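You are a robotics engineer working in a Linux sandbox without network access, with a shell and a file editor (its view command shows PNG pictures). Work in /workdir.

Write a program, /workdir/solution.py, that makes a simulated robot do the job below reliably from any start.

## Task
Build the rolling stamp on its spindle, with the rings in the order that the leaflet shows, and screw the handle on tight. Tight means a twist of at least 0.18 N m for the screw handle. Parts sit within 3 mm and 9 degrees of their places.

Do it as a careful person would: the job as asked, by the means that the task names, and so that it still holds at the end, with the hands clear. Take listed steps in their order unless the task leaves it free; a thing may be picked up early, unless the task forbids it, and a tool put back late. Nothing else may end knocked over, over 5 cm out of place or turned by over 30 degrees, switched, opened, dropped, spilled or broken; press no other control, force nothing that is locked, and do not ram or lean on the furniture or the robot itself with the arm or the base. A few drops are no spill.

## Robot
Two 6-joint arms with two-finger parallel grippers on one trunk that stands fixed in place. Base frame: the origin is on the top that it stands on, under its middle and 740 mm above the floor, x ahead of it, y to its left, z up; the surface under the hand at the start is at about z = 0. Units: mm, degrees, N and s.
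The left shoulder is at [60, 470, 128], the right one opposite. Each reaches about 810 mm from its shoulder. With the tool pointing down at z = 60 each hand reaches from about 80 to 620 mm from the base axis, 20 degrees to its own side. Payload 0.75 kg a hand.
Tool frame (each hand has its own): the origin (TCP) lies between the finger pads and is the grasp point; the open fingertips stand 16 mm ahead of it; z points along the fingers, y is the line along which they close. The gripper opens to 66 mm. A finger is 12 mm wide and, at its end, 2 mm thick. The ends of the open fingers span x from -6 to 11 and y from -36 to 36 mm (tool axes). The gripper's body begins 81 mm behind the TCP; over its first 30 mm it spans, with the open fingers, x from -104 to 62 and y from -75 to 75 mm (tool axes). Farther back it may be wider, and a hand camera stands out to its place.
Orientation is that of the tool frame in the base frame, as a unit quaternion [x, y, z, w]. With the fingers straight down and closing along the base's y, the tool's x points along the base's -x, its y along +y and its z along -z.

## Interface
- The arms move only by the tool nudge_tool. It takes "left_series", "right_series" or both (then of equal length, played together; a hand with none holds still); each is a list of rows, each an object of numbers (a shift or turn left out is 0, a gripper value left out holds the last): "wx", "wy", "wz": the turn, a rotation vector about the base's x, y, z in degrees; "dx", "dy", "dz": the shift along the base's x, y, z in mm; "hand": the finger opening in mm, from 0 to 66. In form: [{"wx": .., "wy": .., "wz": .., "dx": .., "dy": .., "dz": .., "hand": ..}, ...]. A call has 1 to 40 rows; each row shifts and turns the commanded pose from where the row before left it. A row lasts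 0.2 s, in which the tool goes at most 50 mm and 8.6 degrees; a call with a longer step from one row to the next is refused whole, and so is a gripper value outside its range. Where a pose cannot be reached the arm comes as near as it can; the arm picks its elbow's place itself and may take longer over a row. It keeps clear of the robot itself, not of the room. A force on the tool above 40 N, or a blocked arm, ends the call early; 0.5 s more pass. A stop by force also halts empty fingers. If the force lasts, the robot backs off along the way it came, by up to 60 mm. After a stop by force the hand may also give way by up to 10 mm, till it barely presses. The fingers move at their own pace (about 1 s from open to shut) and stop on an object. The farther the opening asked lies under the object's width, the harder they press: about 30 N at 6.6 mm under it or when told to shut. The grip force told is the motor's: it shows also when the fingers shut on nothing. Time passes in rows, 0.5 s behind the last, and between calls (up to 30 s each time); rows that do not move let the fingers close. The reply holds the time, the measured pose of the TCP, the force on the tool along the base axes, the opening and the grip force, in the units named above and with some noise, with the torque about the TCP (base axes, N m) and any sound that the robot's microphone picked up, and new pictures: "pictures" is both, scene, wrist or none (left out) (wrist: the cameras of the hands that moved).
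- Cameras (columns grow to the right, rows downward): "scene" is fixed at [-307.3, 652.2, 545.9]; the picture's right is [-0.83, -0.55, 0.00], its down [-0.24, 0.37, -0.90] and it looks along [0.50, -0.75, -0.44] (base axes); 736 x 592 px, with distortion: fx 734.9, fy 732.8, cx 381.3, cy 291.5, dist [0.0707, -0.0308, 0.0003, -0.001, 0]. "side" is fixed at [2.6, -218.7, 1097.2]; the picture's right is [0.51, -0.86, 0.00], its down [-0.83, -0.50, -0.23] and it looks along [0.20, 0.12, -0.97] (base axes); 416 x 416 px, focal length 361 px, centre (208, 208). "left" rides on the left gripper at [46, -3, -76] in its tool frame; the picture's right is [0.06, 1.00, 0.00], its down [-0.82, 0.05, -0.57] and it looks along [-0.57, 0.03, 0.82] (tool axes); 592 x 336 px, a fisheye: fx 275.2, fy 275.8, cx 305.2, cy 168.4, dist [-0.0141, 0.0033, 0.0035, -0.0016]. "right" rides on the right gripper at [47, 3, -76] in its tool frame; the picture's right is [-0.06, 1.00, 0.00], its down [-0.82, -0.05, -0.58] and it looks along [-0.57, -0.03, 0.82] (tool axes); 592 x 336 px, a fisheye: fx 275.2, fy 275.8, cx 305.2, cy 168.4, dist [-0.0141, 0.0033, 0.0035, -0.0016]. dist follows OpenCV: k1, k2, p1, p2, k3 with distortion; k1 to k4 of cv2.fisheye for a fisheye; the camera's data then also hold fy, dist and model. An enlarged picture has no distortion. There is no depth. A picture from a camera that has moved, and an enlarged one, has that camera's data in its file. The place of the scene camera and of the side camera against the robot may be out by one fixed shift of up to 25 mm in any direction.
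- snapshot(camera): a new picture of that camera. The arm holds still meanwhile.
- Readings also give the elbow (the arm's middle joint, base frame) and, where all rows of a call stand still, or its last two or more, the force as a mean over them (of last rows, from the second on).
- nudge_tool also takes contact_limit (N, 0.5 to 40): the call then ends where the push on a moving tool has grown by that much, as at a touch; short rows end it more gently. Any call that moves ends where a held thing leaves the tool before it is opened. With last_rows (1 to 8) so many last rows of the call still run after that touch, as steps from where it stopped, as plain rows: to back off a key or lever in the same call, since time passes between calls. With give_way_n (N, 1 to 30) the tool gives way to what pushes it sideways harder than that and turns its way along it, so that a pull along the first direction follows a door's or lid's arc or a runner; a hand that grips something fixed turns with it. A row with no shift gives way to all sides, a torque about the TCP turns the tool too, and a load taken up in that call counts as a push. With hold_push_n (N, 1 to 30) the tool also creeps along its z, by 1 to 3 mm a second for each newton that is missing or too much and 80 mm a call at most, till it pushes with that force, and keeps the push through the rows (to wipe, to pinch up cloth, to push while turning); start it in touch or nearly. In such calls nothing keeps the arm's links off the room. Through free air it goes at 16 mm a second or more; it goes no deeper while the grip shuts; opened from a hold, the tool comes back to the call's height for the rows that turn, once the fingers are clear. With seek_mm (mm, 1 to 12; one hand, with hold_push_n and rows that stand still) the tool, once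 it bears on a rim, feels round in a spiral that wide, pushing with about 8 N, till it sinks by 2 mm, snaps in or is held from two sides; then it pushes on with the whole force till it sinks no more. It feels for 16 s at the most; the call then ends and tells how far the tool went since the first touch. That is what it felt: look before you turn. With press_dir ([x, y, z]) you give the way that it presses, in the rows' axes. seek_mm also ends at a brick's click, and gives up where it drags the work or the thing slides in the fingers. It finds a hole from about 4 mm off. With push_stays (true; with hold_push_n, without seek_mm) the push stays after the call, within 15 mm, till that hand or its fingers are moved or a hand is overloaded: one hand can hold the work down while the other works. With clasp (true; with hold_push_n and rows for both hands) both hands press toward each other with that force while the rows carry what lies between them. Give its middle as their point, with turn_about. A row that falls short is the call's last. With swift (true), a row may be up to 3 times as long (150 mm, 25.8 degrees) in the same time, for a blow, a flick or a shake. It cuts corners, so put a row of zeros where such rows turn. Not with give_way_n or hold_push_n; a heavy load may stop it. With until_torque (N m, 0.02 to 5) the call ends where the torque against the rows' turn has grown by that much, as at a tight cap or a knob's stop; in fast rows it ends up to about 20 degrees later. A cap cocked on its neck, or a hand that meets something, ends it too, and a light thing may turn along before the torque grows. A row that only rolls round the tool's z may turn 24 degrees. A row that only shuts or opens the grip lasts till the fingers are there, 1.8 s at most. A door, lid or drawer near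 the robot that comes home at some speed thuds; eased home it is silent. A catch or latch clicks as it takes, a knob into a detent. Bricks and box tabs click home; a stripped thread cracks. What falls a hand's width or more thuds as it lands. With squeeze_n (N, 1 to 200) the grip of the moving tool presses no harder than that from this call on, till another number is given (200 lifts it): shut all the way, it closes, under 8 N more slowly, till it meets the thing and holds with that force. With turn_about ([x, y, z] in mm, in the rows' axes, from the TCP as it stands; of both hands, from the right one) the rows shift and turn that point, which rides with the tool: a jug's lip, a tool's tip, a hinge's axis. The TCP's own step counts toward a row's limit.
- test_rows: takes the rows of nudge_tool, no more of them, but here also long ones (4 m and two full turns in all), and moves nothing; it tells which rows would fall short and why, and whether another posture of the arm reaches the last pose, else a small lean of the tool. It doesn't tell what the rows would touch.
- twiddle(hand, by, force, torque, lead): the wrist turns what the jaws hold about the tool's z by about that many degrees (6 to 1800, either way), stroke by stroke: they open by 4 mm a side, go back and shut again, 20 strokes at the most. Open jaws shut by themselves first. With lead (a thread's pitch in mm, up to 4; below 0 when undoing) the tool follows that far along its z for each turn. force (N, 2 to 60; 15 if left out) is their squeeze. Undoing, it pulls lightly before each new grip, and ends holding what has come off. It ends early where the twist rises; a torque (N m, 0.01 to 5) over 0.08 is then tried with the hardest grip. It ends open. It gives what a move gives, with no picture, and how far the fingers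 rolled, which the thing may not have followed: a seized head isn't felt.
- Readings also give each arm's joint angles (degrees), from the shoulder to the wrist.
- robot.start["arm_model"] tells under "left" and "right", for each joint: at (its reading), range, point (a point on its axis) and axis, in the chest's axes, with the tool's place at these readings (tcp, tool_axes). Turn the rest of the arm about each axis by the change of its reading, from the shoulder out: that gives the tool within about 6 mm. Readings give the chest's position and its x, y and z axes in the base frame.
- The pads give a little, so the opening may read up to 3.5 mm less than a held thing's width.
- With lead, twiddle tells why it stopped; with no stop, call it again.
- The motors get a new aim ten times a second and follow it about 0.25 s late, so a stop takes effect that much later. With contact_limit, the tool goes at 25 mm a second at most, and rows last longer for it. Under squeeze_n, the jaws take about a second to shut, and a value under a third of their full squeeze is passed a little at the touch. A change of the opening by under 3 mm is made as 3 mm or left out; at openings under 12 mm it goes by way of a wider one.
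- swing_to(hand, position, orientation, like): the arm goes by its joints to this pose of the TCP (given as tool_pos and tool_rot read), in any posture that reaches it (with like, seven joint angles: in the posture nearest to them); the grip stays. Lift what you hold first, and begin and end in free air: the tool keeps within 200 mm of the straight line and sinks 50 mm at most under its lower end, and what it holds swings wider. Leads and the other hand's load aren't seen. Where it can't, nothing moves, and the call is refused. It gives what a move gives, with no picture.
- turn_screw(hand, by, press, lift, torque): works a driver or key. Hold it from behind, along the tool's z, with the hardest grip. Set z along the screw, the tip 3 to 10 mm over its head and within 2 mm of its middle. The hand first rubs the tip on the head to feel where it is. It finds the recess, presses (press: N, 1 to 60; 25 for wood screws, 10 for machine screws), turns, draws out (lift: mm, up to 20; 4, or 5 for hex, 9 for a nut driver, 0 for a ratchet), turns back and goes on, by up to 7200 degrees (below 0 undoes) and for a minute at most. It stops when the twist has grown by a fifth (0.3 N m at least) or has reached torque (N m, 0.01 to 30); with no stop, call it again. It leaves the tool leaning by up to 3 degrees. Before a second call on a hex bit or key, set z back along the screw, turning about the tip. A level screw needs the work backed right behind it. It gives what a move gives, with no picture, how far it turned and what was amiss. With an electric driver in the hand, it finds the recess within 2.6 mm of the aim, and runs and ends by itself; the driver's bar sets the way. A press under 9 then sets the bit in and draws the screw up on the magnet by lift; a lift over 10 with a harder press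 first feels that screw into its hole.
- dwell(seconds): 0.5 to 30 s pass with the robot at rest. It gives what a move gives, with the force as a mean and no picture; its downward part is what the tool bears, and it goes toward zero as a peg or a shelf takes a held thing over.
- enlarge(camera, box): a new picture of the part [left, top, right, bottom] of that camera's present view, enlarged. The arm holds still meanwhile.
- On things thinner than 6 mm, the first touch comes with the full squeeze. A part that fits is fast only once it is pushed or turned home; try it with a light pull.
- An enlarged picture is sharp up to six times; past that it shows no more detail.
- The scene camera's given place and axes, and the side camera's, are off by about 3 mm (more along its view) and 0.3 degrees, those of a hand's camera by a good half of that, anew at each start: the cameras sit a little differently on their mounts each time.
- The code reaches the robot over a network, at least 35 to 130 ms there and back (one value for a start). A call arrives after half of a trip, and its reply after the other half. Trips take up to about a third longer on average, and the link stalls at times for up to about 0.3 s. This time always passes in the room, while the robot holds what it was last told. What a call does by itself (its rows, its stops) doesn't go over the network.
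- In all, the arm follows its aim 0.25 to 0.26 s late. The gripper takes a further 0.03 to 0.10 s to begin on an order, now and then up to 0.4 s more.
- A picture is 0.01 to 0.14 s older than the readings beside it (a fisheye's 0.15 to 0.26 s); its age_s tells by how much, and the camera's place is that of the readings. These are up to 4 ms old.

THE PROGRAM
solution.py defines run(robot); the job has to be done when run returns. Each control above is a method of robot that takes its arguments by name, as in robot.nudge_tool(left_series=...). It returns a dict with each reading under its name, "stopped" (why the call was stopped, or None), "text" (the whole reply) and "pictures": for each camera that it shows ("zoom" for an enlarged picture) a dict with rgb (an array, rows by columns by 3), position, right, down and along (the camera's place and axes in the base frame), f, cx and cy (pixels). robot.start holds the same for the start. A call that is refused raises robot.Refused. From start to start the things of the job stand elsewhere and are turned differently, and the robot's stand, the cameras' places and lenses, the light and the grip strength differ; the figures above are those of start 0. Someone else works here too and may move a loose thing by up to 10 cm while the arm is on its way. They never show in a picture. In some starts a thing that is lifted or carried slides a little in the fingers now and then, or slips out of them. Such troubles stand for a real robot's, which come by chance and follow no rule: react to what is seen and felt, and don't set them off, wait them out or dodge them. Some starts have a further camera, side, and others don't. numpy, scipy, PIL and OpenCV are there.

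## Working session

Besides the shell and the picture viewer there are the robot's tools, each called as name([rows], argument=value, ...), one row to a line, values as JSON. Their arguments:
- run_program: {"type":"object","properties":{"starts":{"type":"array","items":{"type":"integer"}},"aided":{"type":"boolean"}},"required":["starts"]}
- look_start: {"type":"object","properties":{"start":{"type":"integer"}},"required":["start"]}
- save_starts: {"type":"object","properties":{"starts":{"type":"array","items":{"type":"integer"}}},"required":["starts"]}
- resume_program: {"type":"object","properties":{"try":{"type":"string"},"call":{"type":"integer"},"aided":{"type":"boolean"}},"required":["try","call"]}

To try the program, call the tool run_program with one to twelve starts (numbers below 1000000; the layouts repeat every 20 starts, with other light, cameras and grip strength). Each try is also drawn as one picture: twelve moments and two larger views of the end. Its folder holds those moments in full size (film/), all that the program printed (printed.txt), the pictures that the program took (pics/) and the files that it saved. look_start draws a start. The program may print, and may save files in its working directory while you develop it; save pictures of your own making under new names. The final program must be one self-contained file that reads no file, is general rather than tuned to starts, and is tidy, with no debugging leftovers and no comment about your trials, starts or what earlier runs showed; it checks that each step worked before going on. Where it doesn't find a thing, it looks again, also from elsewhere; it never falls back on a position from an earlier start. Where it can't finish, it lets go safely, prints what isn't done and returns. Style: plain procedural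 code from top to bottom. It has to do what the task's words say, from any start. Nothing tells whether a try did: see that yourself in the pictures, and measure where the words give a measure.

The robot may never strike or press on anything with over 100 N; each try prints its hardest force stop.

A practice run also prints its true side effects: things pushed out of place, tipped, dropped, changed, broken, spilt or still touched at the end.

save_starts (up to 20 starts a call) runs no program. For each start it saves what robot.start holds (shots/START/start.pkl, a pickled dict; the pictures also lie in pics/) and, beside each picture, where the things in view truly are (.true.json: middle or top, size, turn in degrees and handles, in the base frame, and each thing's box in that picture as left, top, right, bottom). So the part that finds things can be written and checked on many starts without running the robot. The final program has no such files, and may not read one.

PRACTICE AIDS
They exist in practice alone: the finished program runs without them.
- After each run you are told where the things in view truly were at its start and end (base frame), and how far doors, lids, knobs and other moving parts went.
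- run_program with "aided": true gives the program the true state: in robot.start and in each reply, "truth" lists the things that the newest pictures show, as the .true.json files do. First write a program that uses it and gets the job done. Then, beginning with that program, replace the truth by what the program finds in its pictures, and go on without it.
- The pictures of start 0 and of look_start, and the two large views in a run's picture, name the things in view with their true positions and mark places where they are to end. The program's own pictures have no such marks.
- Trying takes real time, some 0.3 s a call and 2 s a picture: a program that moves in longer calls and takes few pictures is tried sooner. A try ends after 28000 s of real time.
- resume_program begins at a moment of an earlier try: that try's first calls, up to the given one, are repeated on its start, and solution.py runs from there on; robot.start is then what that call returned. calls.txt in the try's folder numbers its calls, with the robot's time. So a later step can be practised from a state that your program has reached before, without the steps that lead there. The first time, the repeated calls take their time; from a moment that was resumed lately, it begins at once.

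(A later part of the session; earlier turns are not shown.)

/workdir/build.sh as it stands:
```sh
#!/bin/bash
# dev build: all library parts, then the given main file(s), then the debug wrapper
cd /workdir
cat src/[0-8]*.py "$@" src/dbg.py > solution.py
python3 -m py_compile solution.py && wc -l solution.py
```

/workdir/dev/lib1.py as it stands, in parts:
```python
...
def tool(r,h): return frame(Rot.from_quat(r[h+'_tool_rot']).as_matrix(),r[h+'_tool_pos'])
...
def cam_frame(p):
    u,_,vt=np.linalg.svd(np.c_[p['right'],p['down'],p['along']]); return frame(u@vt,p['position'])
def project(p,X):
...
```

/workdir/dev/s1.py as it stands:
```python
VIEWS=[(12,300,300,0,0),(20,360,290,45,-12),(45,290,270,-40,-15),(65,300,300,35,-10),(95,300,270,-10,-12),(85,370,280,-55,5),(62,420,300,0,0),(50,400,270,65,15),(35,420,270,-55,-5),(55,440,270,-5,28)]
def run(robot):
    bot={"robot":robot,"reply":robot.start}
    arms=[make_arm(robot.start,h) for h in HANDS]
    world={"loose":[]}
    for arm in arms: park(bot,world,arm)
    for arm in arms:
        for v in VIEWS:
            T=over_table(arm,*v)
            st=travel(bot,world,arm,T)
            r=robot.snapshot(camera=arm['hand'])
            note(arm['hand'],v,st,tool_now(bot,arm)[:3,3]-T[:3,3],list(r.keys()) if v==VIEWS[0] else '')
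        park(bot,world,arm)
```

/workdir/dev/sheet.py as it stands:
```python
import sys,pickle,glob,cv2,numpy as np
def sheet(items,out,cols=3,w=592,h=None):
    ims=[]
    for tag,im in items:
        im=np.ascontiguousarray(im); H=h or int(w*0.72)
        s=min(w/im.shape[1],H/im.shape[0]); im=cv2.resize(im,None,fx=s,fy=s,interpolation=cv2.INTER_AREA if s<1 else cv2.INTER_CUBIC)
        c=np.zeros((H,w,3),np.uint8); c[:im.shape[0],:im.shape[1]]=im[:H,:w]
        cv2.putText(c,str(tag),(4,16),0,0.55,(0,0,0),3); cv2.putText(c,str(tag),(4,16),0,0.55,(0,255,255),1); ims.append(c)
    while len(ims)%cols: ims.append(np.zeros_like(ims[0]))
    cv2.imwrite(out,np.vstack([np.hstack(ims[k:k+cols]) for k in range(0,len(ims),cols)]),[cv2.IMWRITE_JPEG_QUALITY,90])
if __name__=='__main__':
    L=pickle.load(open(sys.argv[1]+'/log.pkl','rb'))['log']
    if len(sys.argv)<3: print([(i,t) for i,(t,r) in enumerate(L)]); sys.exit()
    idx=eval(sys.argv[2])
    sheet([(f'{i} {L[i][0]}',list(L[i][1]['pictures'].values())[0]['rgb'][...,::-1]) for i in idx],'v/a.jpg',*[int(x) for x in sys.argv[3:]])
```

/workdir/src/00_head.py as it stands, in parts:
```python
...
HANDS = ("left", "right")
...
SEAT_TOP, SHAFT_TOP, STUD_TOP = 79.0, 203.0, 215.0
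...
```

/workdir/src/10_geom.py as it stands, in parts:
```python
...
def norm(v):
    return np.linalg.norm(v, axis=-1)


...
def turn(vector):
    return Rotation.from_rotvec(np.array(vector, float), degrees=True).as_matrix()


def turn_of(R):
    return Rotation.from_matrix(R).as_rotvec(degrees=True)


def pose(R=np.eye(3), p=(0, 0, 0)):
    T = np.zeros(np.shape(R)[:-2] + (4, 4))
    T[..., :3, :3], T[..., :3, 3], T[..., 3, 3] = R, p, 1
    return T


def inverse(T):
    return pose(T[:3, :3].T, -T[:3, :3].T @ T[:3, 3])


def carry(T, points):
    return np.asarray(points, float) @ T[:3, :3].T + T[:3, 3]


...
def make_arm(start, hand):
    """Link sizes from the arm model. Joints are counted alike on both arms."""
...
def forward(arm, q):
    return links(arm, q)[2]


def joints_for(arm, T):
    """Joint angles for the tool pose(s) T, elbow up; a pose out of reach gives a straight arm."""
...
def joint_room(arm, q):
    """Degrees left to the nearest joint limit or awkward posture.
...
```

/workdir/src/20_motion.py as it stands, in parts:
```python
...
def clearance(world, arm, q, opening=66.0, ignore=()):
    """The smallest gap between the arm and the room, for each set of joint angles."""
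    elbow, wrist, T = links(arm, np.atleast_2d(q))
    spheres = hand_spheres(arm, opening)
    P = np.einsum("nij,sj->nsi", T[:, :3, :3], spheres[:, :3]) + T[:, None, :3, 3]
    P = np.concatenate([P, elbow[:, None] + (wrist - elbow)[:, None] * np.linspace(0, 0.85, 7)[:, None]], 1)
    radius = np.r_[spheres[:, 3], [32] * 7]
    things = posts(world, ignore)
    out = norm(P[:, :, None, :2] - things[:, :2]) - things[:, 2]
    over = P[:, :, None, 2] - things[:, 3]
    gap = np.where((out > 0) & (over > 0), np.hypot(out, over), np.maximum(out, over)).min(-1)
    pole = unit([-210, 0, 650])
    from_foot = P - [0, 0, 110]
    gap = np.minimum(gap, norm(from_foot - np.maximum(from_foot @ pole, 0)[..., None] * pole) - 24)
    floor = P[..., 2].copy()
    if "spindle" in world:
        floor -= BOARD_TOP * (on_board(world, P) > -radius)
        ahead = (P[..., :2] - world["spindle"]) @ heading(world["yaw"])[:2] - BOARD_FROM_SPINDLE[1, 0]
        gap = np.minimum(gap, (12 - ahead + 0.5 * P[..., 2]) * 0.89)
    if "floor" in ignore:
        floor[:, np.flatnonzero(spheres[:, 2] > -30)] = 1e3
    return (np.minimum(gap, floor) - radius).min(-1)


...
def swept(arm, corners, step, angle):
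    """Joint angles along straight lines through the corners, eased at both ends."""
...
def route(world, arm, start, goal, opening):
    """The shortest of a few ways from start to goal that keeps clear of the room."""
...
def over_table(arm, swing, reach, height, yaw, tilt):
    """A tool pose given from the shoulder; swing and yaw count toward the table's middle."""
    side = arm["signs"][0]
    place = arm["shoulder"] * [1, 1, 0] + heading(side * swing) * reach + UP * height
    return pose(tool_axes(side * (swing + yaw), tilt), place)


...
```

View /workdir/v/a.jpg

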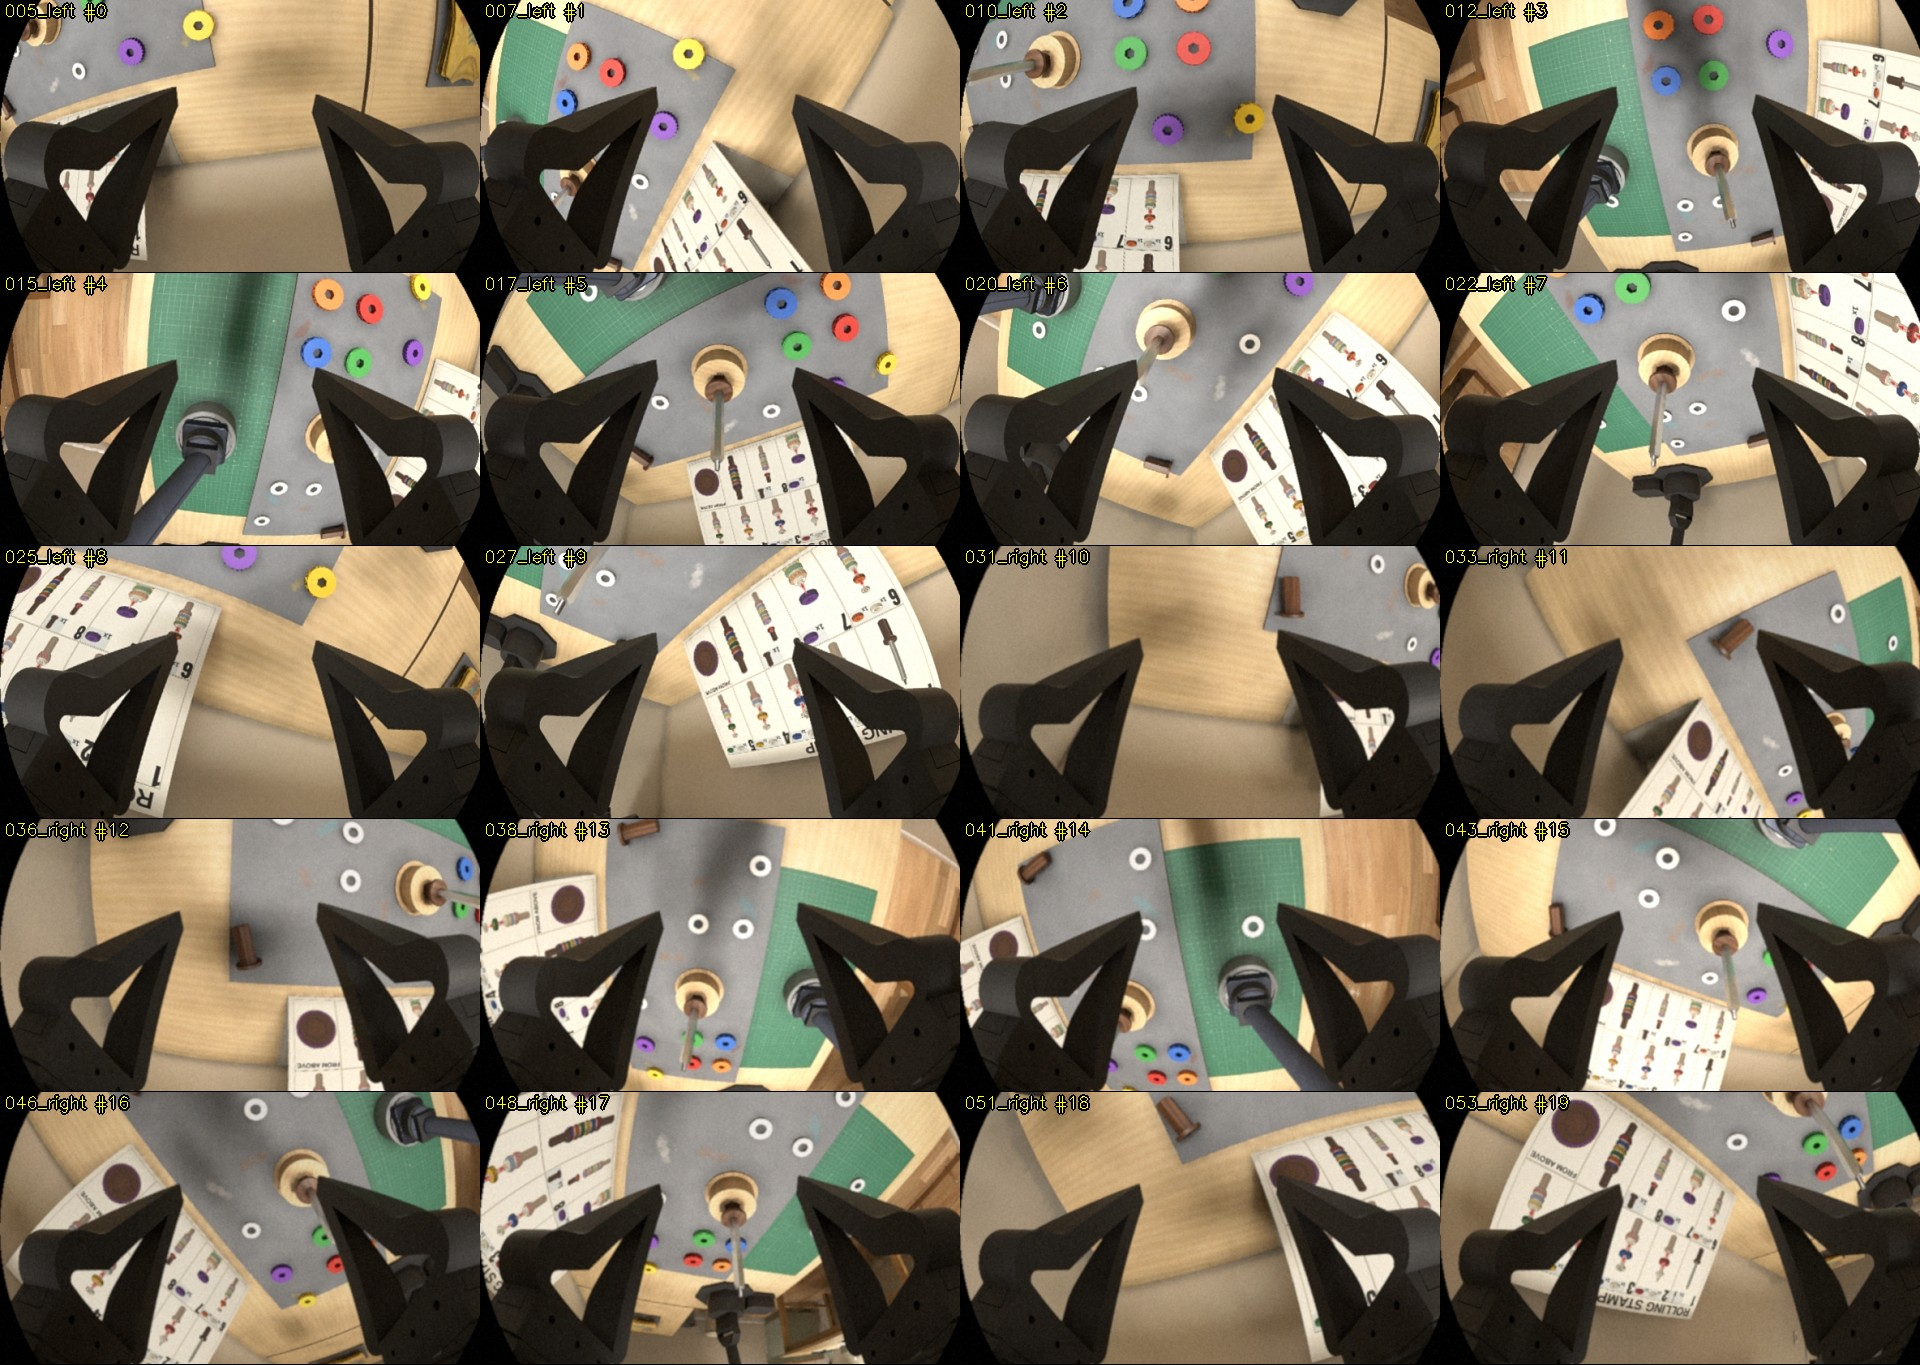

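```bash
cd /workdir; cat > dev/base.py <<'EOF'
import glob,pickle,json,os,sys
for _f in sorted(glob.glob('/workdir/src/[0-8]*.py')): exec(compile(open(_f).read(),_f,'exec'))
np.set_printoptions(precision=2,suppress=True,linewidth=220)
def note(*a): print(*a)
def keep(*a): pass
def truth_of(k):
    out={}
    for f in glob.glob(f'/workdir/shots/{k%20}/pics/*.true.json'):
        for t in json.load(open(f))['things']: out[(t['name'],tuple(t['centre']))]=t
    return list(out.values())
def start_of(k): return pickle.load(open(f'/workdir/shots/{k%20}/start.pkl','rb'))
EOF
cat > dev/views.py <<'EOF'
exec(open('/workdir/dev/base.py').read())
sys.path.insert(0,'/workdir/dev'); import lib1
S=start_of(0); arms=[make_arm(S,h) for h in HANDS]
P={h:S['pictures'][h] for h in HANDS}
ON={h:inverse(lib1.tool(S,h))@lib1.cam_frame(P[h]) for h in HANDS}
mask=np.ones((336,592),np.uint8)
cv2.fillPoly(mask,[np.array([(232,92),(60,135),(0,135),(0,336),(170,336),(236,125)]),np.array([(372,98),(540,145),(592,145),(592,336),(440,336),(370,130)])],0)
yy,xx=np.mgrid[:336,:592]; mask[np.hypot(xx-305,yy-168)>280]=0; mask[:16]=0; mask[-16:]=0
def cam(arm,q,x=np.zeros(12)): return forward(arm,q+x[:6])@ON[arm['hand']]@pose(turn(x[9:]),x[6:9])
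def proj(arm,C,X): return lib1.project(P[arm['hand']],carry(inverse(C),X))
def vis(arm,C,X):
    uv=proj(arm,C,X); u=np.clip(uv[:,0],0,591).astype(int); v=np.clip(uv[:,1],0,335).astype(int)
    d=X-C[:3,3]
    return (mask[v,u]>0)&(-d[:,2]/norm(d)>0.6)
LAY=[np.array([np.array(t['centre'])+[0,0,t['size'][2]/2] for t in truth_of(k) if 'ring' in t['name'] or 'spacer' in t['name']]) for k in (0,1,3,4,5,7,9,12)]
print([len(l) for l in LAY])
G=np.array([(x,y,15) for x in range(-60,521,40) for y in range(-400,401,40) if np.hypot(x,y)>70 and (x>100 or abs(y)<330)],float)
world={"loose":[],"spindle":np.array([225.,-30]),"yaw":0,"top":79}
rng=np.random.default_rng(0); cand=[]
while len(cand)<700:
    v=(rng.integers(2,22)*5,rng.integers(18,46)*10,rng.choice([260,280,300]),rng.integers(-16,17)*5,rng.integers(-5,7)*5)
    ok=True;qs=[]
    for a in arms:
        T=over_table(a,*v); q=joints_for(a,T); qs.append(q)
        ok&=joint_room(a,q)>5 and clearance(world,a,q)[0]>35 and clearance({"loose":[]},a,q)[0]>45
    if not ok: continue
    cov=np.zeros(len(G)); H=[]
    for a,q in zip(arms,qs): cov+=vis(a,cam(a,q),G)
    for X in LAY:
        n=24+3*len(X); h=np.zeros((n,n))
        for k,(a,q) in enumerate(zip(arms,qs)):
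            C=cam(a,q); m=vis(a,C,X); u0=proj(a,C,X)
            J=np.zeros((len(X),2,n))
            for j in range(12):
                e=np.zeros(12); e[j]=0.01; J[:,:,12*k+j]=(proj(a,cam(a,q,e),X)-u0)/0.01
            for j in range(3):
                e=np.zeros(3); e[j]=0.01; d=(proj(a,C,X+e)-u0)/0.01
                for i in range(len(X)): J[i,:,24+3*i+j]=d[i]
            J=J[m].reshape(-1,n)
            if len(J):
                Jq=J[:,12*k:12*k+6]; Cn=0.5**2*np.eye(len(J))+0.1**2*Jq@Jq.T
                h+=J.T@np.linalg.solve(Cn,J)
        H.append(h)
    cand.append((v,cov,H))
# working postures
W=[]
for k,a in enumerate(arms):
    for v in [(65,500,215,0,30),(65,500,215,30,30),(65,500,215,-30,30),(65,300,30,0,30),(30,400,30,20,30),(65,480,260,0,0)]:
        q=joints_for(a,over_table(a,*v)); J=np.zeros((6,24))
        for j in range(6):
            e=np.zeros(6); e[j]=.01; A=forward(a,q+e); B=forward(a,q)
            J[:,12*k+j]=np.r_[A[:3,3]-B[:3,3],3*turn_of(A[:3,:3]@B[:3,:3].T)]/.01
        if k==1 or 1: W.append(J)
W=np.vstack(W)
def cost(sel):
    c=0
    for i,X in enumerate(LAY):
        n=24+3*len(X); pr=np.r_[np.tile([1/4]*6+[1/0.16]*3+[1/0.04]*3,2),np.tile([1e-6,1e-6,0.01],len(X))]
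        Cv=np.linalg.inv(np.diag(pr)+sum(cand[s][2][i] for s in sel)); c+=np.trace(W@Cv[:24,:24]@W.T)/12/len(LAY)
    cov=sum(cand[s][1] for s in sel)
    return c+25*np.mean(0.4**cov),c,cov
for N in (8,):
    sel=list(range(N))
    for it in range(3):
        for i in range(N):
            sel[i]=min(range(len(cand)),key=lambda s:cost(sel[:i]+[s]+sel[i+1:])[0])
    t,c,cov=cost(sel); print(N,t,c,[(cov==k).sum() for k in range(5)],len(G)); print(sorted([tuple(int(x) for x in cand[s][0]) for s in sel])); print(G[cov<2][:,:2].tolist())
EOF
time python3 dev/views.py
```

```text
[11, 11, 11, 11, 11, 11, 11, 11]
8 5.181138412812947 4.543303755363469 [np.int64(0), np.int64(0), np.int64(14), np.int64(47), np.int64(51)] 287
[(15, 190, 300, 40, 20), (35, 400, 280, 50, -15), (55, 410, 260, 45, -20), (65, 410, 300, -70, -20), (75, 230, 260, 20, -25), (85, 430, 260, 35, 30), (90, 360, 260, -80, 20), (105, 290, 300, -35, -15)]
[]
real	0m27.942s
user	0m27.690s
sys	0m0.320s
```

```bash
cd /workdir; sed -i 's/np.tile(\[1e-6,1e-6,0.01\],len(X))/np.tile([1e-6,1e-6,4],len(X))/; s/for N in (8,)/for N in (6,8,10)/; s/c+25\*np.mean/c+8*np.mean/' dev/views.py; time python3 dev/views.py
```

```text
[11, 11, 11, 11, 11, 11, 11, 11]
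6 5.028534679394021 4.421090529428864 [np.int64(1), np.int64(21), np.int64(42), np.int64(46), np.int64(87)] 287
[(35, 400, 280, 50, -15), (50, 320, 280, -70, -25), (75, 440, 300, -75, 5), (90, 450, 280, -75, -20), (95, 390, 260, 30, 30), (100, 280, 280, 80, -25)]
[[-60.0, -320.0], [-60.0, 320.0], [180.0, -400.0], [180.0, 400.0], [300.0, -400.0], [300.0, 400.0], [340.0, -400.0], [340.0, 400.0], [380.0, -400.0], [380.0, -360.0], [380.0, 360.0], [380.0, 400.0], [420.0, -400.0], [420.0, -360.0], [420.0, 360.0], [420.0, 400.0], [460.0, -400.0], [460.0, -360.0], [460.0, 360.0], [460.0, 400.0], [500.0, -400.0], [500.0, 400.0]]
8 3.5550630269618817 3.1721158399670384 [np.int64(0), np.int64(2), np.int64(52), np.int64(43), np.int64(51)] 287
[(10, 220, 280, 25, -15), (25, 320, 300, 80, -20), (35, 450, 260, 80, 25), (55, 410, 260, 45, -20), (65, 410, 300, -70, -20), (90, 440, 280, -60, 5), (95, 390, 260, 30, 30), (100, 280, 280, 80, -25)]
[[-60.0, -40.0], [-60.0, 40.0]]
10 2.779409276763932 2.5906293487338274 [np.int64(0), np.int64(0), np.int64(12), np.int64(43), np.int64(58)] 287
[(10, 240, 280, 65, -25), (20, 180, 260, -20, -20), (35, 450, 260, 80, 25), (45, 380, 300, -70, -25), (55, 410, 260, 45, -20), (75, 440, 300, -75, 5), (85, 430, 260, 35, 30), (90, 450, 280, -75, -20), (100, 230, 260, 25, -25), (100, 280, 280, 80, -25)]
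[]
real	0m57.112s
user	0m56.774s
sys	0m0.330s
```

```bash
cd /workdir; python3 - <<'EOF'
import re
s=open('src/20_motion.py').read()
s=s.replace('''        gap = np.minimum(gap, (12 - ahead + 0.5 * P[..., 2]) * 0.89)
''','''        gap = np.minimum(gap, (12 - ahead + 0.5 * P[..., 2]) * 0.89)
    else:
        floor -= STUD_TOP
''')
open('src/20_motion.py','w').write(s)
s=open('dev/s1.py').read()
s=re.sub(r'VIEWS=.*','VIEWS=[(10,240,280,65,-25),(20,180,260,-20,-20),(45,380,300,-70,-25),(75,440,300,-75,5),(90,450,280,-75,-20),(100,230,260,25,-25),(100,280,280,80,-25),(85,430,260,35,30),(55,410,260,45,-20),(35,450,260,80,25)]',s)
s=s.replace(",list(r.keys()) if v==VIEWS[0] else '')",")")
open('dev/s1.py','w').write(s)
EOF
./build.sh dev/s1.py; cat > dev/chk2.py <<'EOF'
exec(open('/workdir/dev/base.py').read())
exec(open('/workdir/dev/s1.py').readline())
import time
S=start_of(0); arms=[make_arm(S,h) for h in HANDS]; world={"loose":[]}
for a in arms:
    vs=[(12,300,300,0,0)]+VIEWS+[(12,300,300,0,0)]
    qs=[joints_for(a,over_table(a,*v)) for v in vs]
    for v,q,r in zip(vs[1:],qs,qs[1:]):
        t=time.time(); w=route(world,a,q,r,66); p=swept(a,w,40,7.5); print(v,len(w),len(p),clearance(world,a,p).min().round(),joint_room(a,p).min().round(),round(time.time()-t,2))
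for k in range(20):
    S=start_of(k)
    for a in arms:
        h=a['hand']; q=joints_for(a,pose(Rotation.from_quat(S[h+'_tool_rot']).as_matrix(),S[h+'_tool_pos']))
        w=route(world,a,q,joints_for(a,over_table(a,12,300,300,0,0)),66); print(len(w),end=' ')
EOF
python3 dev/chk2.py
```

```text
434 solution.py
(10, 240, 280, 65, -25) 2 11 51.0 12.0 0.0
(20, 180, 260, -20, -20) 2 13 31.0 10.0 0.0
(45, 380, 300, -70, -25) 2 8 36.0 7.0 0.0
(75, 440, 300, -75, 5) 2 8 63.0 8.0 0.0
(90, 450, 280, -75, -20) 2 6 51.0 7.0 0.0
(100, 230, 260, 25, -25) 2 17 30.0 7.0 0.0
(100, 280, 280, 80, -25) 2 10 32.0 7.0 0.0
(85, 430, 260, 35, 30) 3 14 30.0 9.0 0.0
(55, 410, 260, 45, -20) 3 11 31.0 6.0 0.0
(35, 450, 260, 80, 25) 3 10 29.0 6.0 0.0
(12, 300, 300, 0, 0) 2 17 31.0 20.0 0.0
(10, 240, 280, 65, -25) 2 11 51.0 12.0 0.0
(20, 180, 260, -20, -20) 2 13 31.0 10.0 0.0
(45, 380, 300, -70, -25) 2 8 36.0 7.0 0.0
(75, 440, 300, -75, 5) 2 8 63.0 8.0 0.0
(90, 450, 280, -75, -20) 2 6 51.0 7.0 0.0
(100, 230, 260, 25, -25) 2 17 30.0 7.0 0.0
(100, 280, 280, 80, -25) 2 10 32.0 7.0 0.0
(85, 430, 260, 35, 30) 3 14 30.0 8.0 0.0
(55, 410, 260, 45, -20) 3 11 31.0 6.0 0.0
(35, 450, 260, 80, 25) 3 10 29.0 6.0 0.0
(12, 300, 300, 0, 0) 2 17 31.0 20.0 0.0
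2 2 2 2 2 2 2 2 2 2 2 2 2 2 2 2 2 2 2 2 2 2 2 2 2 2 2 2 2 2 2 2 2 2 2 2 2 2 2 2 
```

run_program(starts=[20,21,22,23,24,25,26,27,28,29], aided=true)

```text
start 20: the program ran to its end; ended at 78 s after 44 calls; force stops 0; side effects: none; picture: runs/011_start20/film.png
truly, at the start (base frame, mm): red stamp ring middle [235.0, 255.0, 16.0], turned -90.0 degrees; white spacer middle [155.0, -120.0, 13.0], turned 90.0 degrees; blue stamp ring middle [155.0, 160.0, 16.0], turned -73.0 degrees; white spacer middle [141.0, -234.0, 13.0], turned -42.0 degrees; yellow stamp ring middle [345.0, 339.0, 16.0], turned -9.0 degrees; white spacer middle [235.0, -120.0, 13.0], turned 90.0 degrees; green stamp ring middle [235.0, 160.0, 16.0], turned -39.0 degrees; white spacer middle [-19.0, -99.0, 4.0], turned 100.0 degrees; orange stamp ring middle [155.0, 255.0, 16.0], turned -22.0 degrees; white spacer middle [358.0, 71.0, 13.0], turned -32.0 degrees; purple stamp ring middle [359.0, 209.0, 16.0], turned -67.0 degrees; screw handle middle [350.0, -283.0, 27.0], turned -75.0 degrees; stamp spindle middle [225.0, 20.0, 114.0], turned -90.0 degrees; rolling stamp work board middle [265.0, 20.0, 25.0], turned -90.0 degrees; rolling stamp leaflet middle [546.0, 8.0, 133.0], turned -90.0 degrees
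truly, at the end (base frame, mm): red stamp ring middle [235.0, 255.0, 16.0], turned -90.0 degrees; white spacer middle [155.0, -120.0, 13.0], turned 90.0 degrees; blue stamp ring middle [155.0, 160.0, 16.0], turned -73.0 degrees; white spacer middle [141.0, -234.0, 13.0], turned -42.0 degrees; yellow stamp ring middle [345.0, 339.0, 16.0], turned -9.0 degrees; white spacer middle [235.0, -120.0, 13.0], turned 90.0 degrees; green stamp ring middle [235.0, 160.0, 16.0], turned -39.0 degrees; white spacer middle [-19.0, -99.0, 4.0], turned 100.0 degrees; orange stamp ring middle [155.0, 255.0, 16.0], turned -22.0 degrees; white spacer middle [358.0, 71.0, 13.0], turned -32.0 degrees; purple stamp ring middle [359.0, 209.0, 16.0], turned -67.0 degrees; screw handle middle [350.0, -283.0, 27.0], turned -75.0 degrees

start 21: the program ran to its end; ended at 83 s after 44 calls; force stops 0; side effects: none; picture: runs/011_start21/film.png
truly, at the start (base frame, mm): red stamp ring middle [235.0, 205.0, 16.0], turned -90.0 degrees; white spacer middle [155.0, -170.0, 13.0], turned 90.0 degrees; blue stamp ring middle [155.0, 110.0, 16.0], turned -73.0 degrees; white spacer middle [141.0, -266.0, 13.0], turned 67.0 degrees; yellow stamp ring middle [357.0, 259.0, 16.0], turned 19.0 degrees; white spacer middle [48.0, -143.0, 4.0], turned -133.0 degrees; green stamp ring middle [235.0, 110.0, 16.0], turned -39.0 degrees; white spacer middle [235.0, -265.0, 13.0], turned 90.0 degrees; orange stamp ring middle [153.0, 261.0, 16.0], turned -105.0 degrees; white spacer middle [389.0, -206.0, 13.0], turned 45.0 degrees; purple stamp ring middle [379.0, -127.0, 16.0], turned 122.0 degrees; screw handle middle [252.0, -370.0, 23.0], turned -57.0 degrees; stamp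 spindle middle [225.0, -30.0, 114.0], turned -90.0 degrees; rolling stamp work board middle [265.0, -30.0, 25.0], turned -90.0 degrees; rolling stamp leaflet middle [540.0, -30.0, 133.0], turned -90.0 degrees
truly, at the end (base frame, mm): red stamp ring middle [235.0, 205.0, 16.0], turned -90.0 degrees; white spacer middle [155.0, -170.0, 13.0], turned 90.0 degrees; blue stamp ring middle [155.0, 110.0, 16.0], turned -73.0 degrees; white spacer middle [141.0, -266.0, 13.0], turned 67.0 degrees; yellow stamp ring middle [357.0, 259.0, 16.0], turned 19.0 degrees; white spacer middle [48.0, -143.0, 4.0], turned -133.0 degrees; green stamp ring middle [235.0, 110.0, 16.0], turned -39.0 degrees; white spacer middle [235.0, -265.0, 13.0], turned 90.0 degrees; orange stamp ring middle [153.0, 261.0, 16.0], turned -105.0 degrees; white spacer middle [389.0, -206.0, 13.0], turned 45.0 degrees; purple stamp ring middle [379.0, -127.0, 16.0], turned 122.0 degrees; screw handle middle [252.0, -370.0, 23.0], turned -57.0 degrees

start 22: the program ran to its end; ended at 78 s after 44 calls; force stops 0; side effects: none; picture: runs/011_start22/film.png
truly, at the start (base frame, mm): red stamp ring middle [235.0, 255.0, 16.0], turned -90.0 degrees; white spacer middle [155.0, -120.0, 13.0], turned 90.0 degrees; blue stamp ring middle [155.0, 160.0, 16.0], turned -73.0 degrees; white spacer middle [257.0, -246.0, 13.0], turned -93.0 degrees; yellow stamp ring middle [356.0, 296.0, 16.0], turned 140.0 degrees; white spacer middle [235.0, -120.0, 13.0], turned 90.0 degrees; green stamp ring middle [235.0, 160.0, 16.0], turned -39.0 degrees; white spacer middle [-44.0, -166.0, 4.0], turned -103.0 degrees; orange stamp ring middle [155.0, 255.0, 16.0], turned -22.0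 degrees; white spacer middle [391.0, -19.0, 13.0], turned 168.0 degrees; purple stamp ring middle [358.0, 149.0, 16.0], turned -125.0 degrees; screw handle middle [377.0, -257.0, 27.0], turned 35.0 degrees; stamp spindle middle [225.0, 20.0, 114.0], turned -90.0 degrees; rolling stamp work board middle [265.0, 20.0, 25.0], turned -90.0 degrees; rolling stamp leaflet middle [540.0, 20.0, 133.0], turned -90.0 degrees
truly, at the end (base frame, mm): red stamp ring middle [235.0, 255.0, 16.0], turned -90.0 degrees; white spacer middle [155.0, -120.0, 13.0], turned 90.0 degrees; blue stamp ring middle [155.0, 160.0, 16.0], turned -73.0 degrees; white spacer middle [257.0, -246.0, 13.0], turned -93.0 degrees; yellow stamp ring middle [356.0, 296.0, 16.0], turned 140.0 degrees; white spacer middle [235.0, -120.0, 13.0], turned 90.0 degrees; green stamp ring middle [235.0, 160.0, 16.0], turned -39.0 degrees; white spacer middle [-44.0, -166.0, 4.0], turned -103.0 degrees; orange stamp ring middle [155.0, 255.0, 16.0], turned -22.0 degrees; white spacer middle [391.0, -19.0, 13.0], turned 168.0 degrees; purple stamp ring middle [358.0, 149.0, 16.0], turned -125.0 degrees; screw handle middle [377.0, -257.0, 27.0], turned 35.0 degrees

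start 23: the program ran to its end; ended at 80 s after 44 calls; force stops 0; side effects: none; picture: runs/011_start23/film.png
truly, at the start (base frame, mm): red stamp ring middle [235.0, 255.0, 16.0], turned -90.0 degrees; white spacer middle [155.0, -120.0, 13.0], turned 90.0 degrees; blue stamp ring middle [155.0, 160.0, 16.0], turned -73.0 degrees; white spacer middle [155.0, -215.0, 13.0], turned 90.0 degrees; yellow stamp ring middle [379.0, 288.0, 16.0], turned -116.0 degrees; white spacer middle [235.0, -120.0, 13.0], turned 90.0 degrees; green stamp ring middle [235.0, 160.0, 16.0], turned -39.0 degrees; white spacer middle [98.0, -227.0, 10.0], turned 28.0 degrees; orange stamp ring middle [142.0, 314.0, 16.0], turned 115.0 degrees; white spacer middle [336.0, 69.0, 13.0], turned 20.0 degrees; purple stamp ring middle [342.0, 163.0, 16.0], turned -91.0 degrees; screw handle middle [367.0, -245.0, 27.0], turned -3.0 degrees; stamp spindle middle [225.0, 20.0, 114.0], turned -90.0 degrees; rolling stamp work board middle [265.0, 20.0, 25.0], turned -90.0 degrees; rolling stamp leaflet middle [547.0, 3.0, 133.0], turned -91.0 degrees
truly, at the end (base frame, mm): red stamp ring middle [235.0, 255.0, 16.0], turned -90.0 degrees; white spacer middle [155.0, -120.0, 13.0], turned 90.0 degrees; blue stamp ring middle [155.0, 160.0, 16.0], turned -73.0 degrees; white spacer middle [155.0, -215.0, 13.0], turned 90.0 degrees; yellow stamp ring middle [379.0, 288.0, 16.0], turned -116.0 degrees; white spacer middle [235.0, -120.0, 13.0], turned 90.0 degrees; green stamp ring middle [235.0, 160.0, 16.0], turned -39.0 degrees; white spacer middle [98.0, -227.0, 10.0], turned 28.0 degrees; orange stamp ring middle [142.0, 314.0, 16.0], turned 115.0 degrees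; white spacer middle [336.0, 69.0, 13.0], turned 20.0 degrees; purple stamp ring middle [342.0, 163.0, 16.0], turned -91.0 degrees; screw handle middle [367.0, -245.0, 27.0], turned -3.0 degrees

start 24: the program ran to its end; ended at 82 s after 44 calls; force stops 0; side effects: none; picture: runs/011_start24/film.png
truly, at the start (base frame, mm): red stamp ring middle [235.0, 205.0, 16.0], turned -90.0 degrees; white spacer middle [155.0, -170.0, 13.0], turned 90.0 degrees; blue stamp ring middle [155.0, 110.0, 16.0], turned -73.0 degrees; white spacer middle [155.0, -265.0, 13.0], turned 90.0 degrees; yellow stamp ring middle [352.0, 245.0, 16.0], turned 43.0 degrees; white spacer middle [54.0, -173.0, 4.0], turned 165.0 degrees; green stamp ring middle [235.0, 110.0, 16.0], turned -39.0 degrees; white spacer middle [35.0, -243.0, 4.0], turned -147.0 degrees; orange stamp ring middle [9.0, 256.0, 7.0], turned -72.0 degrees; white spacer middle [394.0, -189.0, 13.0], turned -133.0 degrees; purple stamp ring middle [354.0, 79.0, 16.0], turned 39.0 degrees; screw handle middle [405.0, -286.0, 27.0], turned -168.0 degrees; stamp spindle middle [225.0, -30.0, 114.0], turned -90.0 degrees; rolling stamp work board middle [265.0, -30.0, 25.0], turned -90.0 degrees; rolling stamp leaflet middle [541.0, -17.0, 133.0], turned -91.0 degrees
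truly, at the end (base frame, mm): red stamp ring middle [235.0, 205.0, 16.0], turned -90.0 degrees; white spacer middle [155.0, -170.0, 13.0], turned 90.0 degrees; blue stamp ring middle [155.0, 110.0, 16.0], turned -73.0 degrees; white spacer middle [155.0, -265.0, 13.0], turned 90.0 degrees; yellow stamp ring middle [352.0, 245.0, 16.0], turned 43.0 degrees; white spacer middle [54.0, -173.0, 4.0], turned 165.0 degrees; green stamp ring middle [235.0, 110.0, 16.0], turned -39.0 degrees; white spacer middle [35.0, -243.0, 4.0], turned -147.0 degrees; orange stamp ring middle [9.0, 256.0, 7.0], turned -72.0 degrees; white spacer middle [394.0, -189.0, 13.0], turned -133.0 degrees; purple stamp ring middle [354.0, 79.0, 16.0], turned 39.0 degrees; screw handle middle [405.0, -286.0, 27.0], turned -168.0 degrees

start 25: the program ran to its end; ended at 80 s after 44 calls; force stops 0; side effects: none; picture: runs/011_start25/film.png
truly, at the start (base frame, mm): red stamp ring middle [235.0, 255.0, 16.0], turned -90.0 degrees; white spacer middle [155.0, -120.0, 13.0], turned 90.0 degrees; blue stamp ring middle [155.0, 160.0, 16.0], turned -73.0 degrees; white spacer middle [69.0, -195.0, 4.0], turned 17.0 degrees; yellow stamp ring middle [313.0, 347.0, 16.0], turned -35.0 degrees; white spacer middle [235.0, -120.0, 13.0], turned 90.0 degrees; green stamp ring middle [235.0, 160.0, 16.0], turned -39.0 degrees; white spacer middle [262.0, -233.0, 13.0], turned 170.0 degrees; orange stamp ring middle [155.0, 255.0, 16.0], turned -22.0 degrees; white spacer middle [363.0, -15.0, 13.0], turned 88.0 degrees; purple stamp ring middle [336.0, 64.0, 16.0], turned -98.0 degrees; screw handle middle [376.0, -234.0, 27.0], turned 140.0 degrees; stamp spindle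 middle [225.0, 20.0, 114.0], turned -90.0 degrees; rolling stamp work board middle [265.0, 20.0, 25.0], turned -90.0 degrees; rolling stamp leaflet middle [540.0, 20.0, 133.0], turned -90.0 degrees
truly, at the end (base frame, mm): red stamp ring middle [235.0, 255.0, 16.0], turned -90.0 degrees; white spacer middle [155.0, -120.0, 13.0], turned 90.0 degrees; blue stamp ring middle [155.0, 160.0, 16.0], turned -73.0 degrees; white spacer middle [69.0, -195.0, 4.0], turned 17.0 degrees; yellow stamp ring middle [313.0, 347.0, 16.0], turned -35.0 degrees; white spacer middle [235.0, -120.0, 13.0], turned 90.0 degrees; green stamp ring middle [235.0, 160.0, 16.0], turned -39.0 degrees; white spacer middle [262.0, -233.0, 13.0], turned 170.0 degrees; orange stamp ring middle [155.0, 255.0, 16.0], turned -22.0 degrees; white spacer middle [363.0, -15.0, 13.0], turned 88.0 degrees; purple stamp ring middle [336.0, 64.0, 16.0], turned -98.0 degrees; screw handle middle [376.0, -234.0, 27.0], turned 140.0 degrees

start 26: the program ran to its end; ended at 82 s after 44 calls; force stops 0; side effects: none; picture: runs/011_start26/film.png
truly, at the start (base frame, mm): red stamp ring middle [335.0, 255.0, 16.0], turned -90.0 degrees; white spacer middle [255.0, -120.0, 13.0], turned 90.0 degrees; blue stamp ring middle [266.0, 329.0, 16.0], turned -19.0 degrees; white spacer middle [161.0, -218.0, 4.0], turned 39.0 degrees; yellow stamp ring middle [424.0, 317.0, 16.0], turned -14.0 degrees; white spacer middle [335.0, -120.0, 13.0], turned 90.0 degrees; green stamp ring middle [335.0, 160.0, 16.0], turned -39.0 degrees; white spacer middle [365.0, -246.0, 13.0], turned 46.0 degrees; orange stamp ring middle [132.0, 306.0, 7.0], turned 116.0 degrees; white spacer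 middle [476.0, 62.0, 13.0], turned 130.0 degrees; purple stamp ring middle [467.0, 162.0, 16.0], turned 102.0 degrees; screw handle middle [442.0, -243.0, 27.0], turned -91.0 degrees; stamp spindle middle [325.0, 20.0, 114.0], turned -90.0 degrees; rolling stamp work board middle [365.0, 20.0, 25.0], turned -90.0 degrees; rolling stamp leaflet middle [641.0, -52.0, 133.0], turned -89.0 degrees
truly, at the end (base frame, mm): red stamp ring middle [335.0, 255.0, 16.0], turned -90.0 degrees; white spacer middle [255.0, -120.0, 13.0], turned 90.0 degrees; blue stamp ring middle [266.0, 329.0, 16.0], turned -19.0 degrees; white spacer middle [161.0, -218.0, 4.0], turned 39.0 degrees; yellow stamp ring middle [424.0, 317.0, 16.0], turned -14.0 degrees; white spacer middle [335.0, -120.0, 13.0], turned 90.0 degrees; green stamp ring middle [335.0, 160.0, 16.0], turned -39.0 degrees; white spacer middle [365.0, -246.0, 13.0], turned 46.0 degrees; orange stamp ring middle [132.0, 306.0, 7.0], turned 116.0 degrees; white spacer middle [476.0, 62.0, 13.0], turned 130.0 degrees; purple stamp ring middle [467.0, 162.0, 16.0], turned 102.0 degrees; screw handle middle [442.0, -243.0, 27.0], turned -91.0 degrees

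start 27: the program ran to its end; ended at 81 s after 44 calls; force stops 0; side effects: none; picture: runs/011_start27/film.png
truly, at the start (base frame, mm): red stamp ring middle [335.0, 255.0, 16.0], turned -90.0 degrees; white spacer middle [255.0, -120.0, 13.0], turned 90.0 degrees; blue stamp ring middle [255.0, 160.0, 16.0], turned -73.0 degrees; white spacer middle [103.0, -212.0, 4.0], turned -80.0 degrees; yellow stamp ring middle [451.0, 283.0, 16.0], turned 84.0 degrees; white spacer middle [335.0, -120.0, 13.0], turned 90.0 degrees; green stamp ring middle [335.0, 160.0, 16.0], turned -39.0 degrees; white spacer middle [128.0, -121.0, 4.0], turned 85.0 degrees; orange stamp ring middle [255.0, 255.0, 16.0], turned -22.0 degrees; white spacer middle [468.0, 90.0, 13.0], turned -126.0 degrees; purple stamp ring middle [469.0, 185.0, 16.0], turned 66.0 degrees; screw handle middle [377.0, -273.0, 27.0], turned -111.0 degrees; stamp spindle middle [325.0, 20.0, 114.0], turned -90.0 degrees; rolling stamp work board middle [365.0, 20.0, 25.0], turned -90.0 degrees; rolling stamp leaflet middle [649.0, 39.0, 133.0], turned -90.0 degrees
truly, at the end (base frame, mm): red stamp ring middle [335.0, 255.0, 16.0], turned -90.0 degrees; white spacer middle [255.0, -120.0, 13.0], turned 90.0 degrees; blue stamp ring middle [255.0, 160.0, 16.0], turned -73.0 degrees; white spacer middle [103.0, -212.0, 4.0], turned -80.0 degrees; yellow stamp ring middle [451.0, 283.0, 16.0], turned 84.0 degrees; white spacer middle [335.0, -120.0, 13.0], turned 90.0 degrees; green stamp ring middle [335.0, 160.0, 16.0], turned -39.0 degrees; white spacer middle [128.0, -121.0, 4.0], turned 85.0 degrees; orange stamp ring middle [255.0, 255.0, 16.0], turned -22.0 degrees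; white spacer middle [468.0, 90.0, 13.0], turned -126.0 degrees; purple stamp ring middle [469.0, 185.0, 16.0], turned 66.0 degrees; screw handle middle [377.0, -273.0, 27.0], turned -111.0 degrees

start 28: the program ran to its end; ended at 79 s after 44 calls; force stops 0; side effects: none; picture: runs/011_start28/film.png
truly, at the start (base frame, mm): red stamp ring middle [335.0, 155.0, 16.0], turned -90.0 degrees; white spacer middle [255.0, -220.0, 13.0], turned 90.0 degrees; blue stamp ring middle [255.0, 60.0, 16.0], turned -73.0 degrees; white spacer middle [190.0, -284.0, 9.0], turned 175.0 degrees; yellow stamp ring middle [470.0, 214.0, 16.0], turned 105.0 degrees; white spacer middle [335.0, -220.0, 13.0], turned 90.0 degrees; green stamp ring middle [335.0, 60.0, 16.0], turned -39.0 degrees; white spacer middle [267.0, -332.0, 13.0], turned -136.0 degrees; orange stamp ring middle [224.0, 218.0, 16.0], turned -3.0 degrees; white spacer middle [473.0, -69.0, 13.0], turned 166.0 degrees; purple stamp ring middle [463.0, 53.0, 16.0], turned 59.0 degrees; screw handle middle [488.0, -303.0, 27.0], turned 5.0 degrees; stamp spindle middle [325.0, -80.0, 114.0], turned -90.0 degrees; rolling stamp work board middle [365.0, -80.0, 25.0], turned -90.0 degrees; rolling stamp leaflet middle [640.0, -80.0, 133.0], turned -90.0 degrees
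truly, at the end (base frame, mm): red stamp ring middle [335.0, 155.0, 16.0], turned -90.0 degrees; white spacer middle [255.0, -220.0, 13.0], turned 90.0 degrees; blue stamp ring middle [255.0, 60.0, 16.0], turned -73.0 degrees; white spacer middle [190.0, -284.0, 9.0], turned 175.0 degrees; yellow stamp ring middle [470.0, 214.0, 16.0], turned 105.0 degrees; white spacer middle [335.0, -220.0, 13.0], turned 90.0 degrees; green stamp ring middle [335.0, 60.0, 16.0], turned -39.0 degrees; white spacer middle [267.0, -332.0, 13.0], turned -136.0 degrees; orange stamp ring middle [224.0, 218.0, 16.0], turned -3.0 degrees; white spacer middle [473.0, -69.0, 13.0], turned 166.0 degrees; purple stamp ring middle [463.0, 53.0, 16.0], turned 59.0 degrees; screw handle middle [488.0, -303.0, 27.0], turned 5.0 degrees; stamp spindle middle [325.0, -80.0, 114.0], turned -90.0 degrees; rolling stamp work board middle [365.0, -80.0, 25.0], turned -90.0 degrees

start 29: the program ran to its end; ended at 82 s after 44 calls; force stops 0; side effects: none; picture: runs/011_start29/film.png
truly, at the start (base frame, mm): red stamp ring middle [285.0, 205.0, 16.0], turned -90.0 degrees; white spacer middle [205.0, -170.0, 13.0], turned 90.0 degrees; blue stamp ring middle [205.0, 110.0, 16.0], turned -73.0 degrees; white spacer middle [139.0, -182.0, 9.0], turned 165.0 degrees; yellow stamp ring middle [416.0, 242.0, 16.0], turned 90.0 degrees; white spacer middle [285.0, -170.0, 13.0], turned 90.0 degrees; green stamp ring middle [285.0, 110.0, 16.0], turned -39.0 degrees; white spacer middle [33.0, -162.0, 4.0], turned -52.0 degrees; orange stamp ring middle [205.0, 205.0, 16.0], turned -22.0 degrees; white spacer middle [439.0, -134.0, 13.0], turned 158.0 degrees; purple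 stamp ring middle [441.0, 67.0, 16.0], turned 54.0 degrees; screw handle middle [357.0, -292.0, 27.0], turned 135.0 degrees; stamp spindle middle [275.0, -30.0, 114.0], turned -90.0 degrees; rolling stamp work board middle [315.0, -30.0, 25.0], turned -90.0 degrees; rolling stamp leaflet middle [590.0, -30.0, 133.0], turned -90.0 degrees
truly, at the end (base frame, mm): red stamp ring middle [285.0, 205.0, 16.0], turned -90.0 degrees; white spacer middle [205.0, -170.0, 13.0], turned 90.0 degrees; blue stamp ring middle [205.0, 110.0, 16.0], turned -73.0 degrees; white spacer middle [139.0, -182.0, 9.0], turned 165.0 degrees; yellow stamp ring middle [416.0, 242.0, 16.0], turned 90.0 degrees; white spacer middle [285.0, -170.0, 13.0], turned 90.0 degrees; green stamp ring middle [285.0, 110.0, 16.0], turned -39.0 degrees; white spacer middle [33.0, -162.0, 4.0], turned -52.0 degrees; orange stamp ring middle [205.0, 205.0, 16.0], turned -22.0 degrees; white spacer middle [439.0, -134.0, 13.0], turned 158.0 degrees; purple stamp ring middle [441.0, 67.0, 16.0], turned 54.0 degrees; screw handle middle [357.0, -292.0, 27.0], turned 135.0 degrees; stamp spindle middle [275.0, -30.0, 114.0], turned -90.0 degrees
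```

```bash
cd /workdir; python3 - <<'EOF'
import sys,glob,cv2,os
sys.path.insert(0,'/workdir/dev')
from sheet import sheet
items=[]
for k in range(20,30):
    fs=[f for f in sorted(glob.glob(f'runs/011_start{k}/pics/*.png')) if '000_' not in f]
    for i in (4,13): items.append((f'{k} #{i}',cv2.imread(fs[i])))
sheet(items,'v/a.jpg',4,480,273)
EOF
```

```text
(no output)
```

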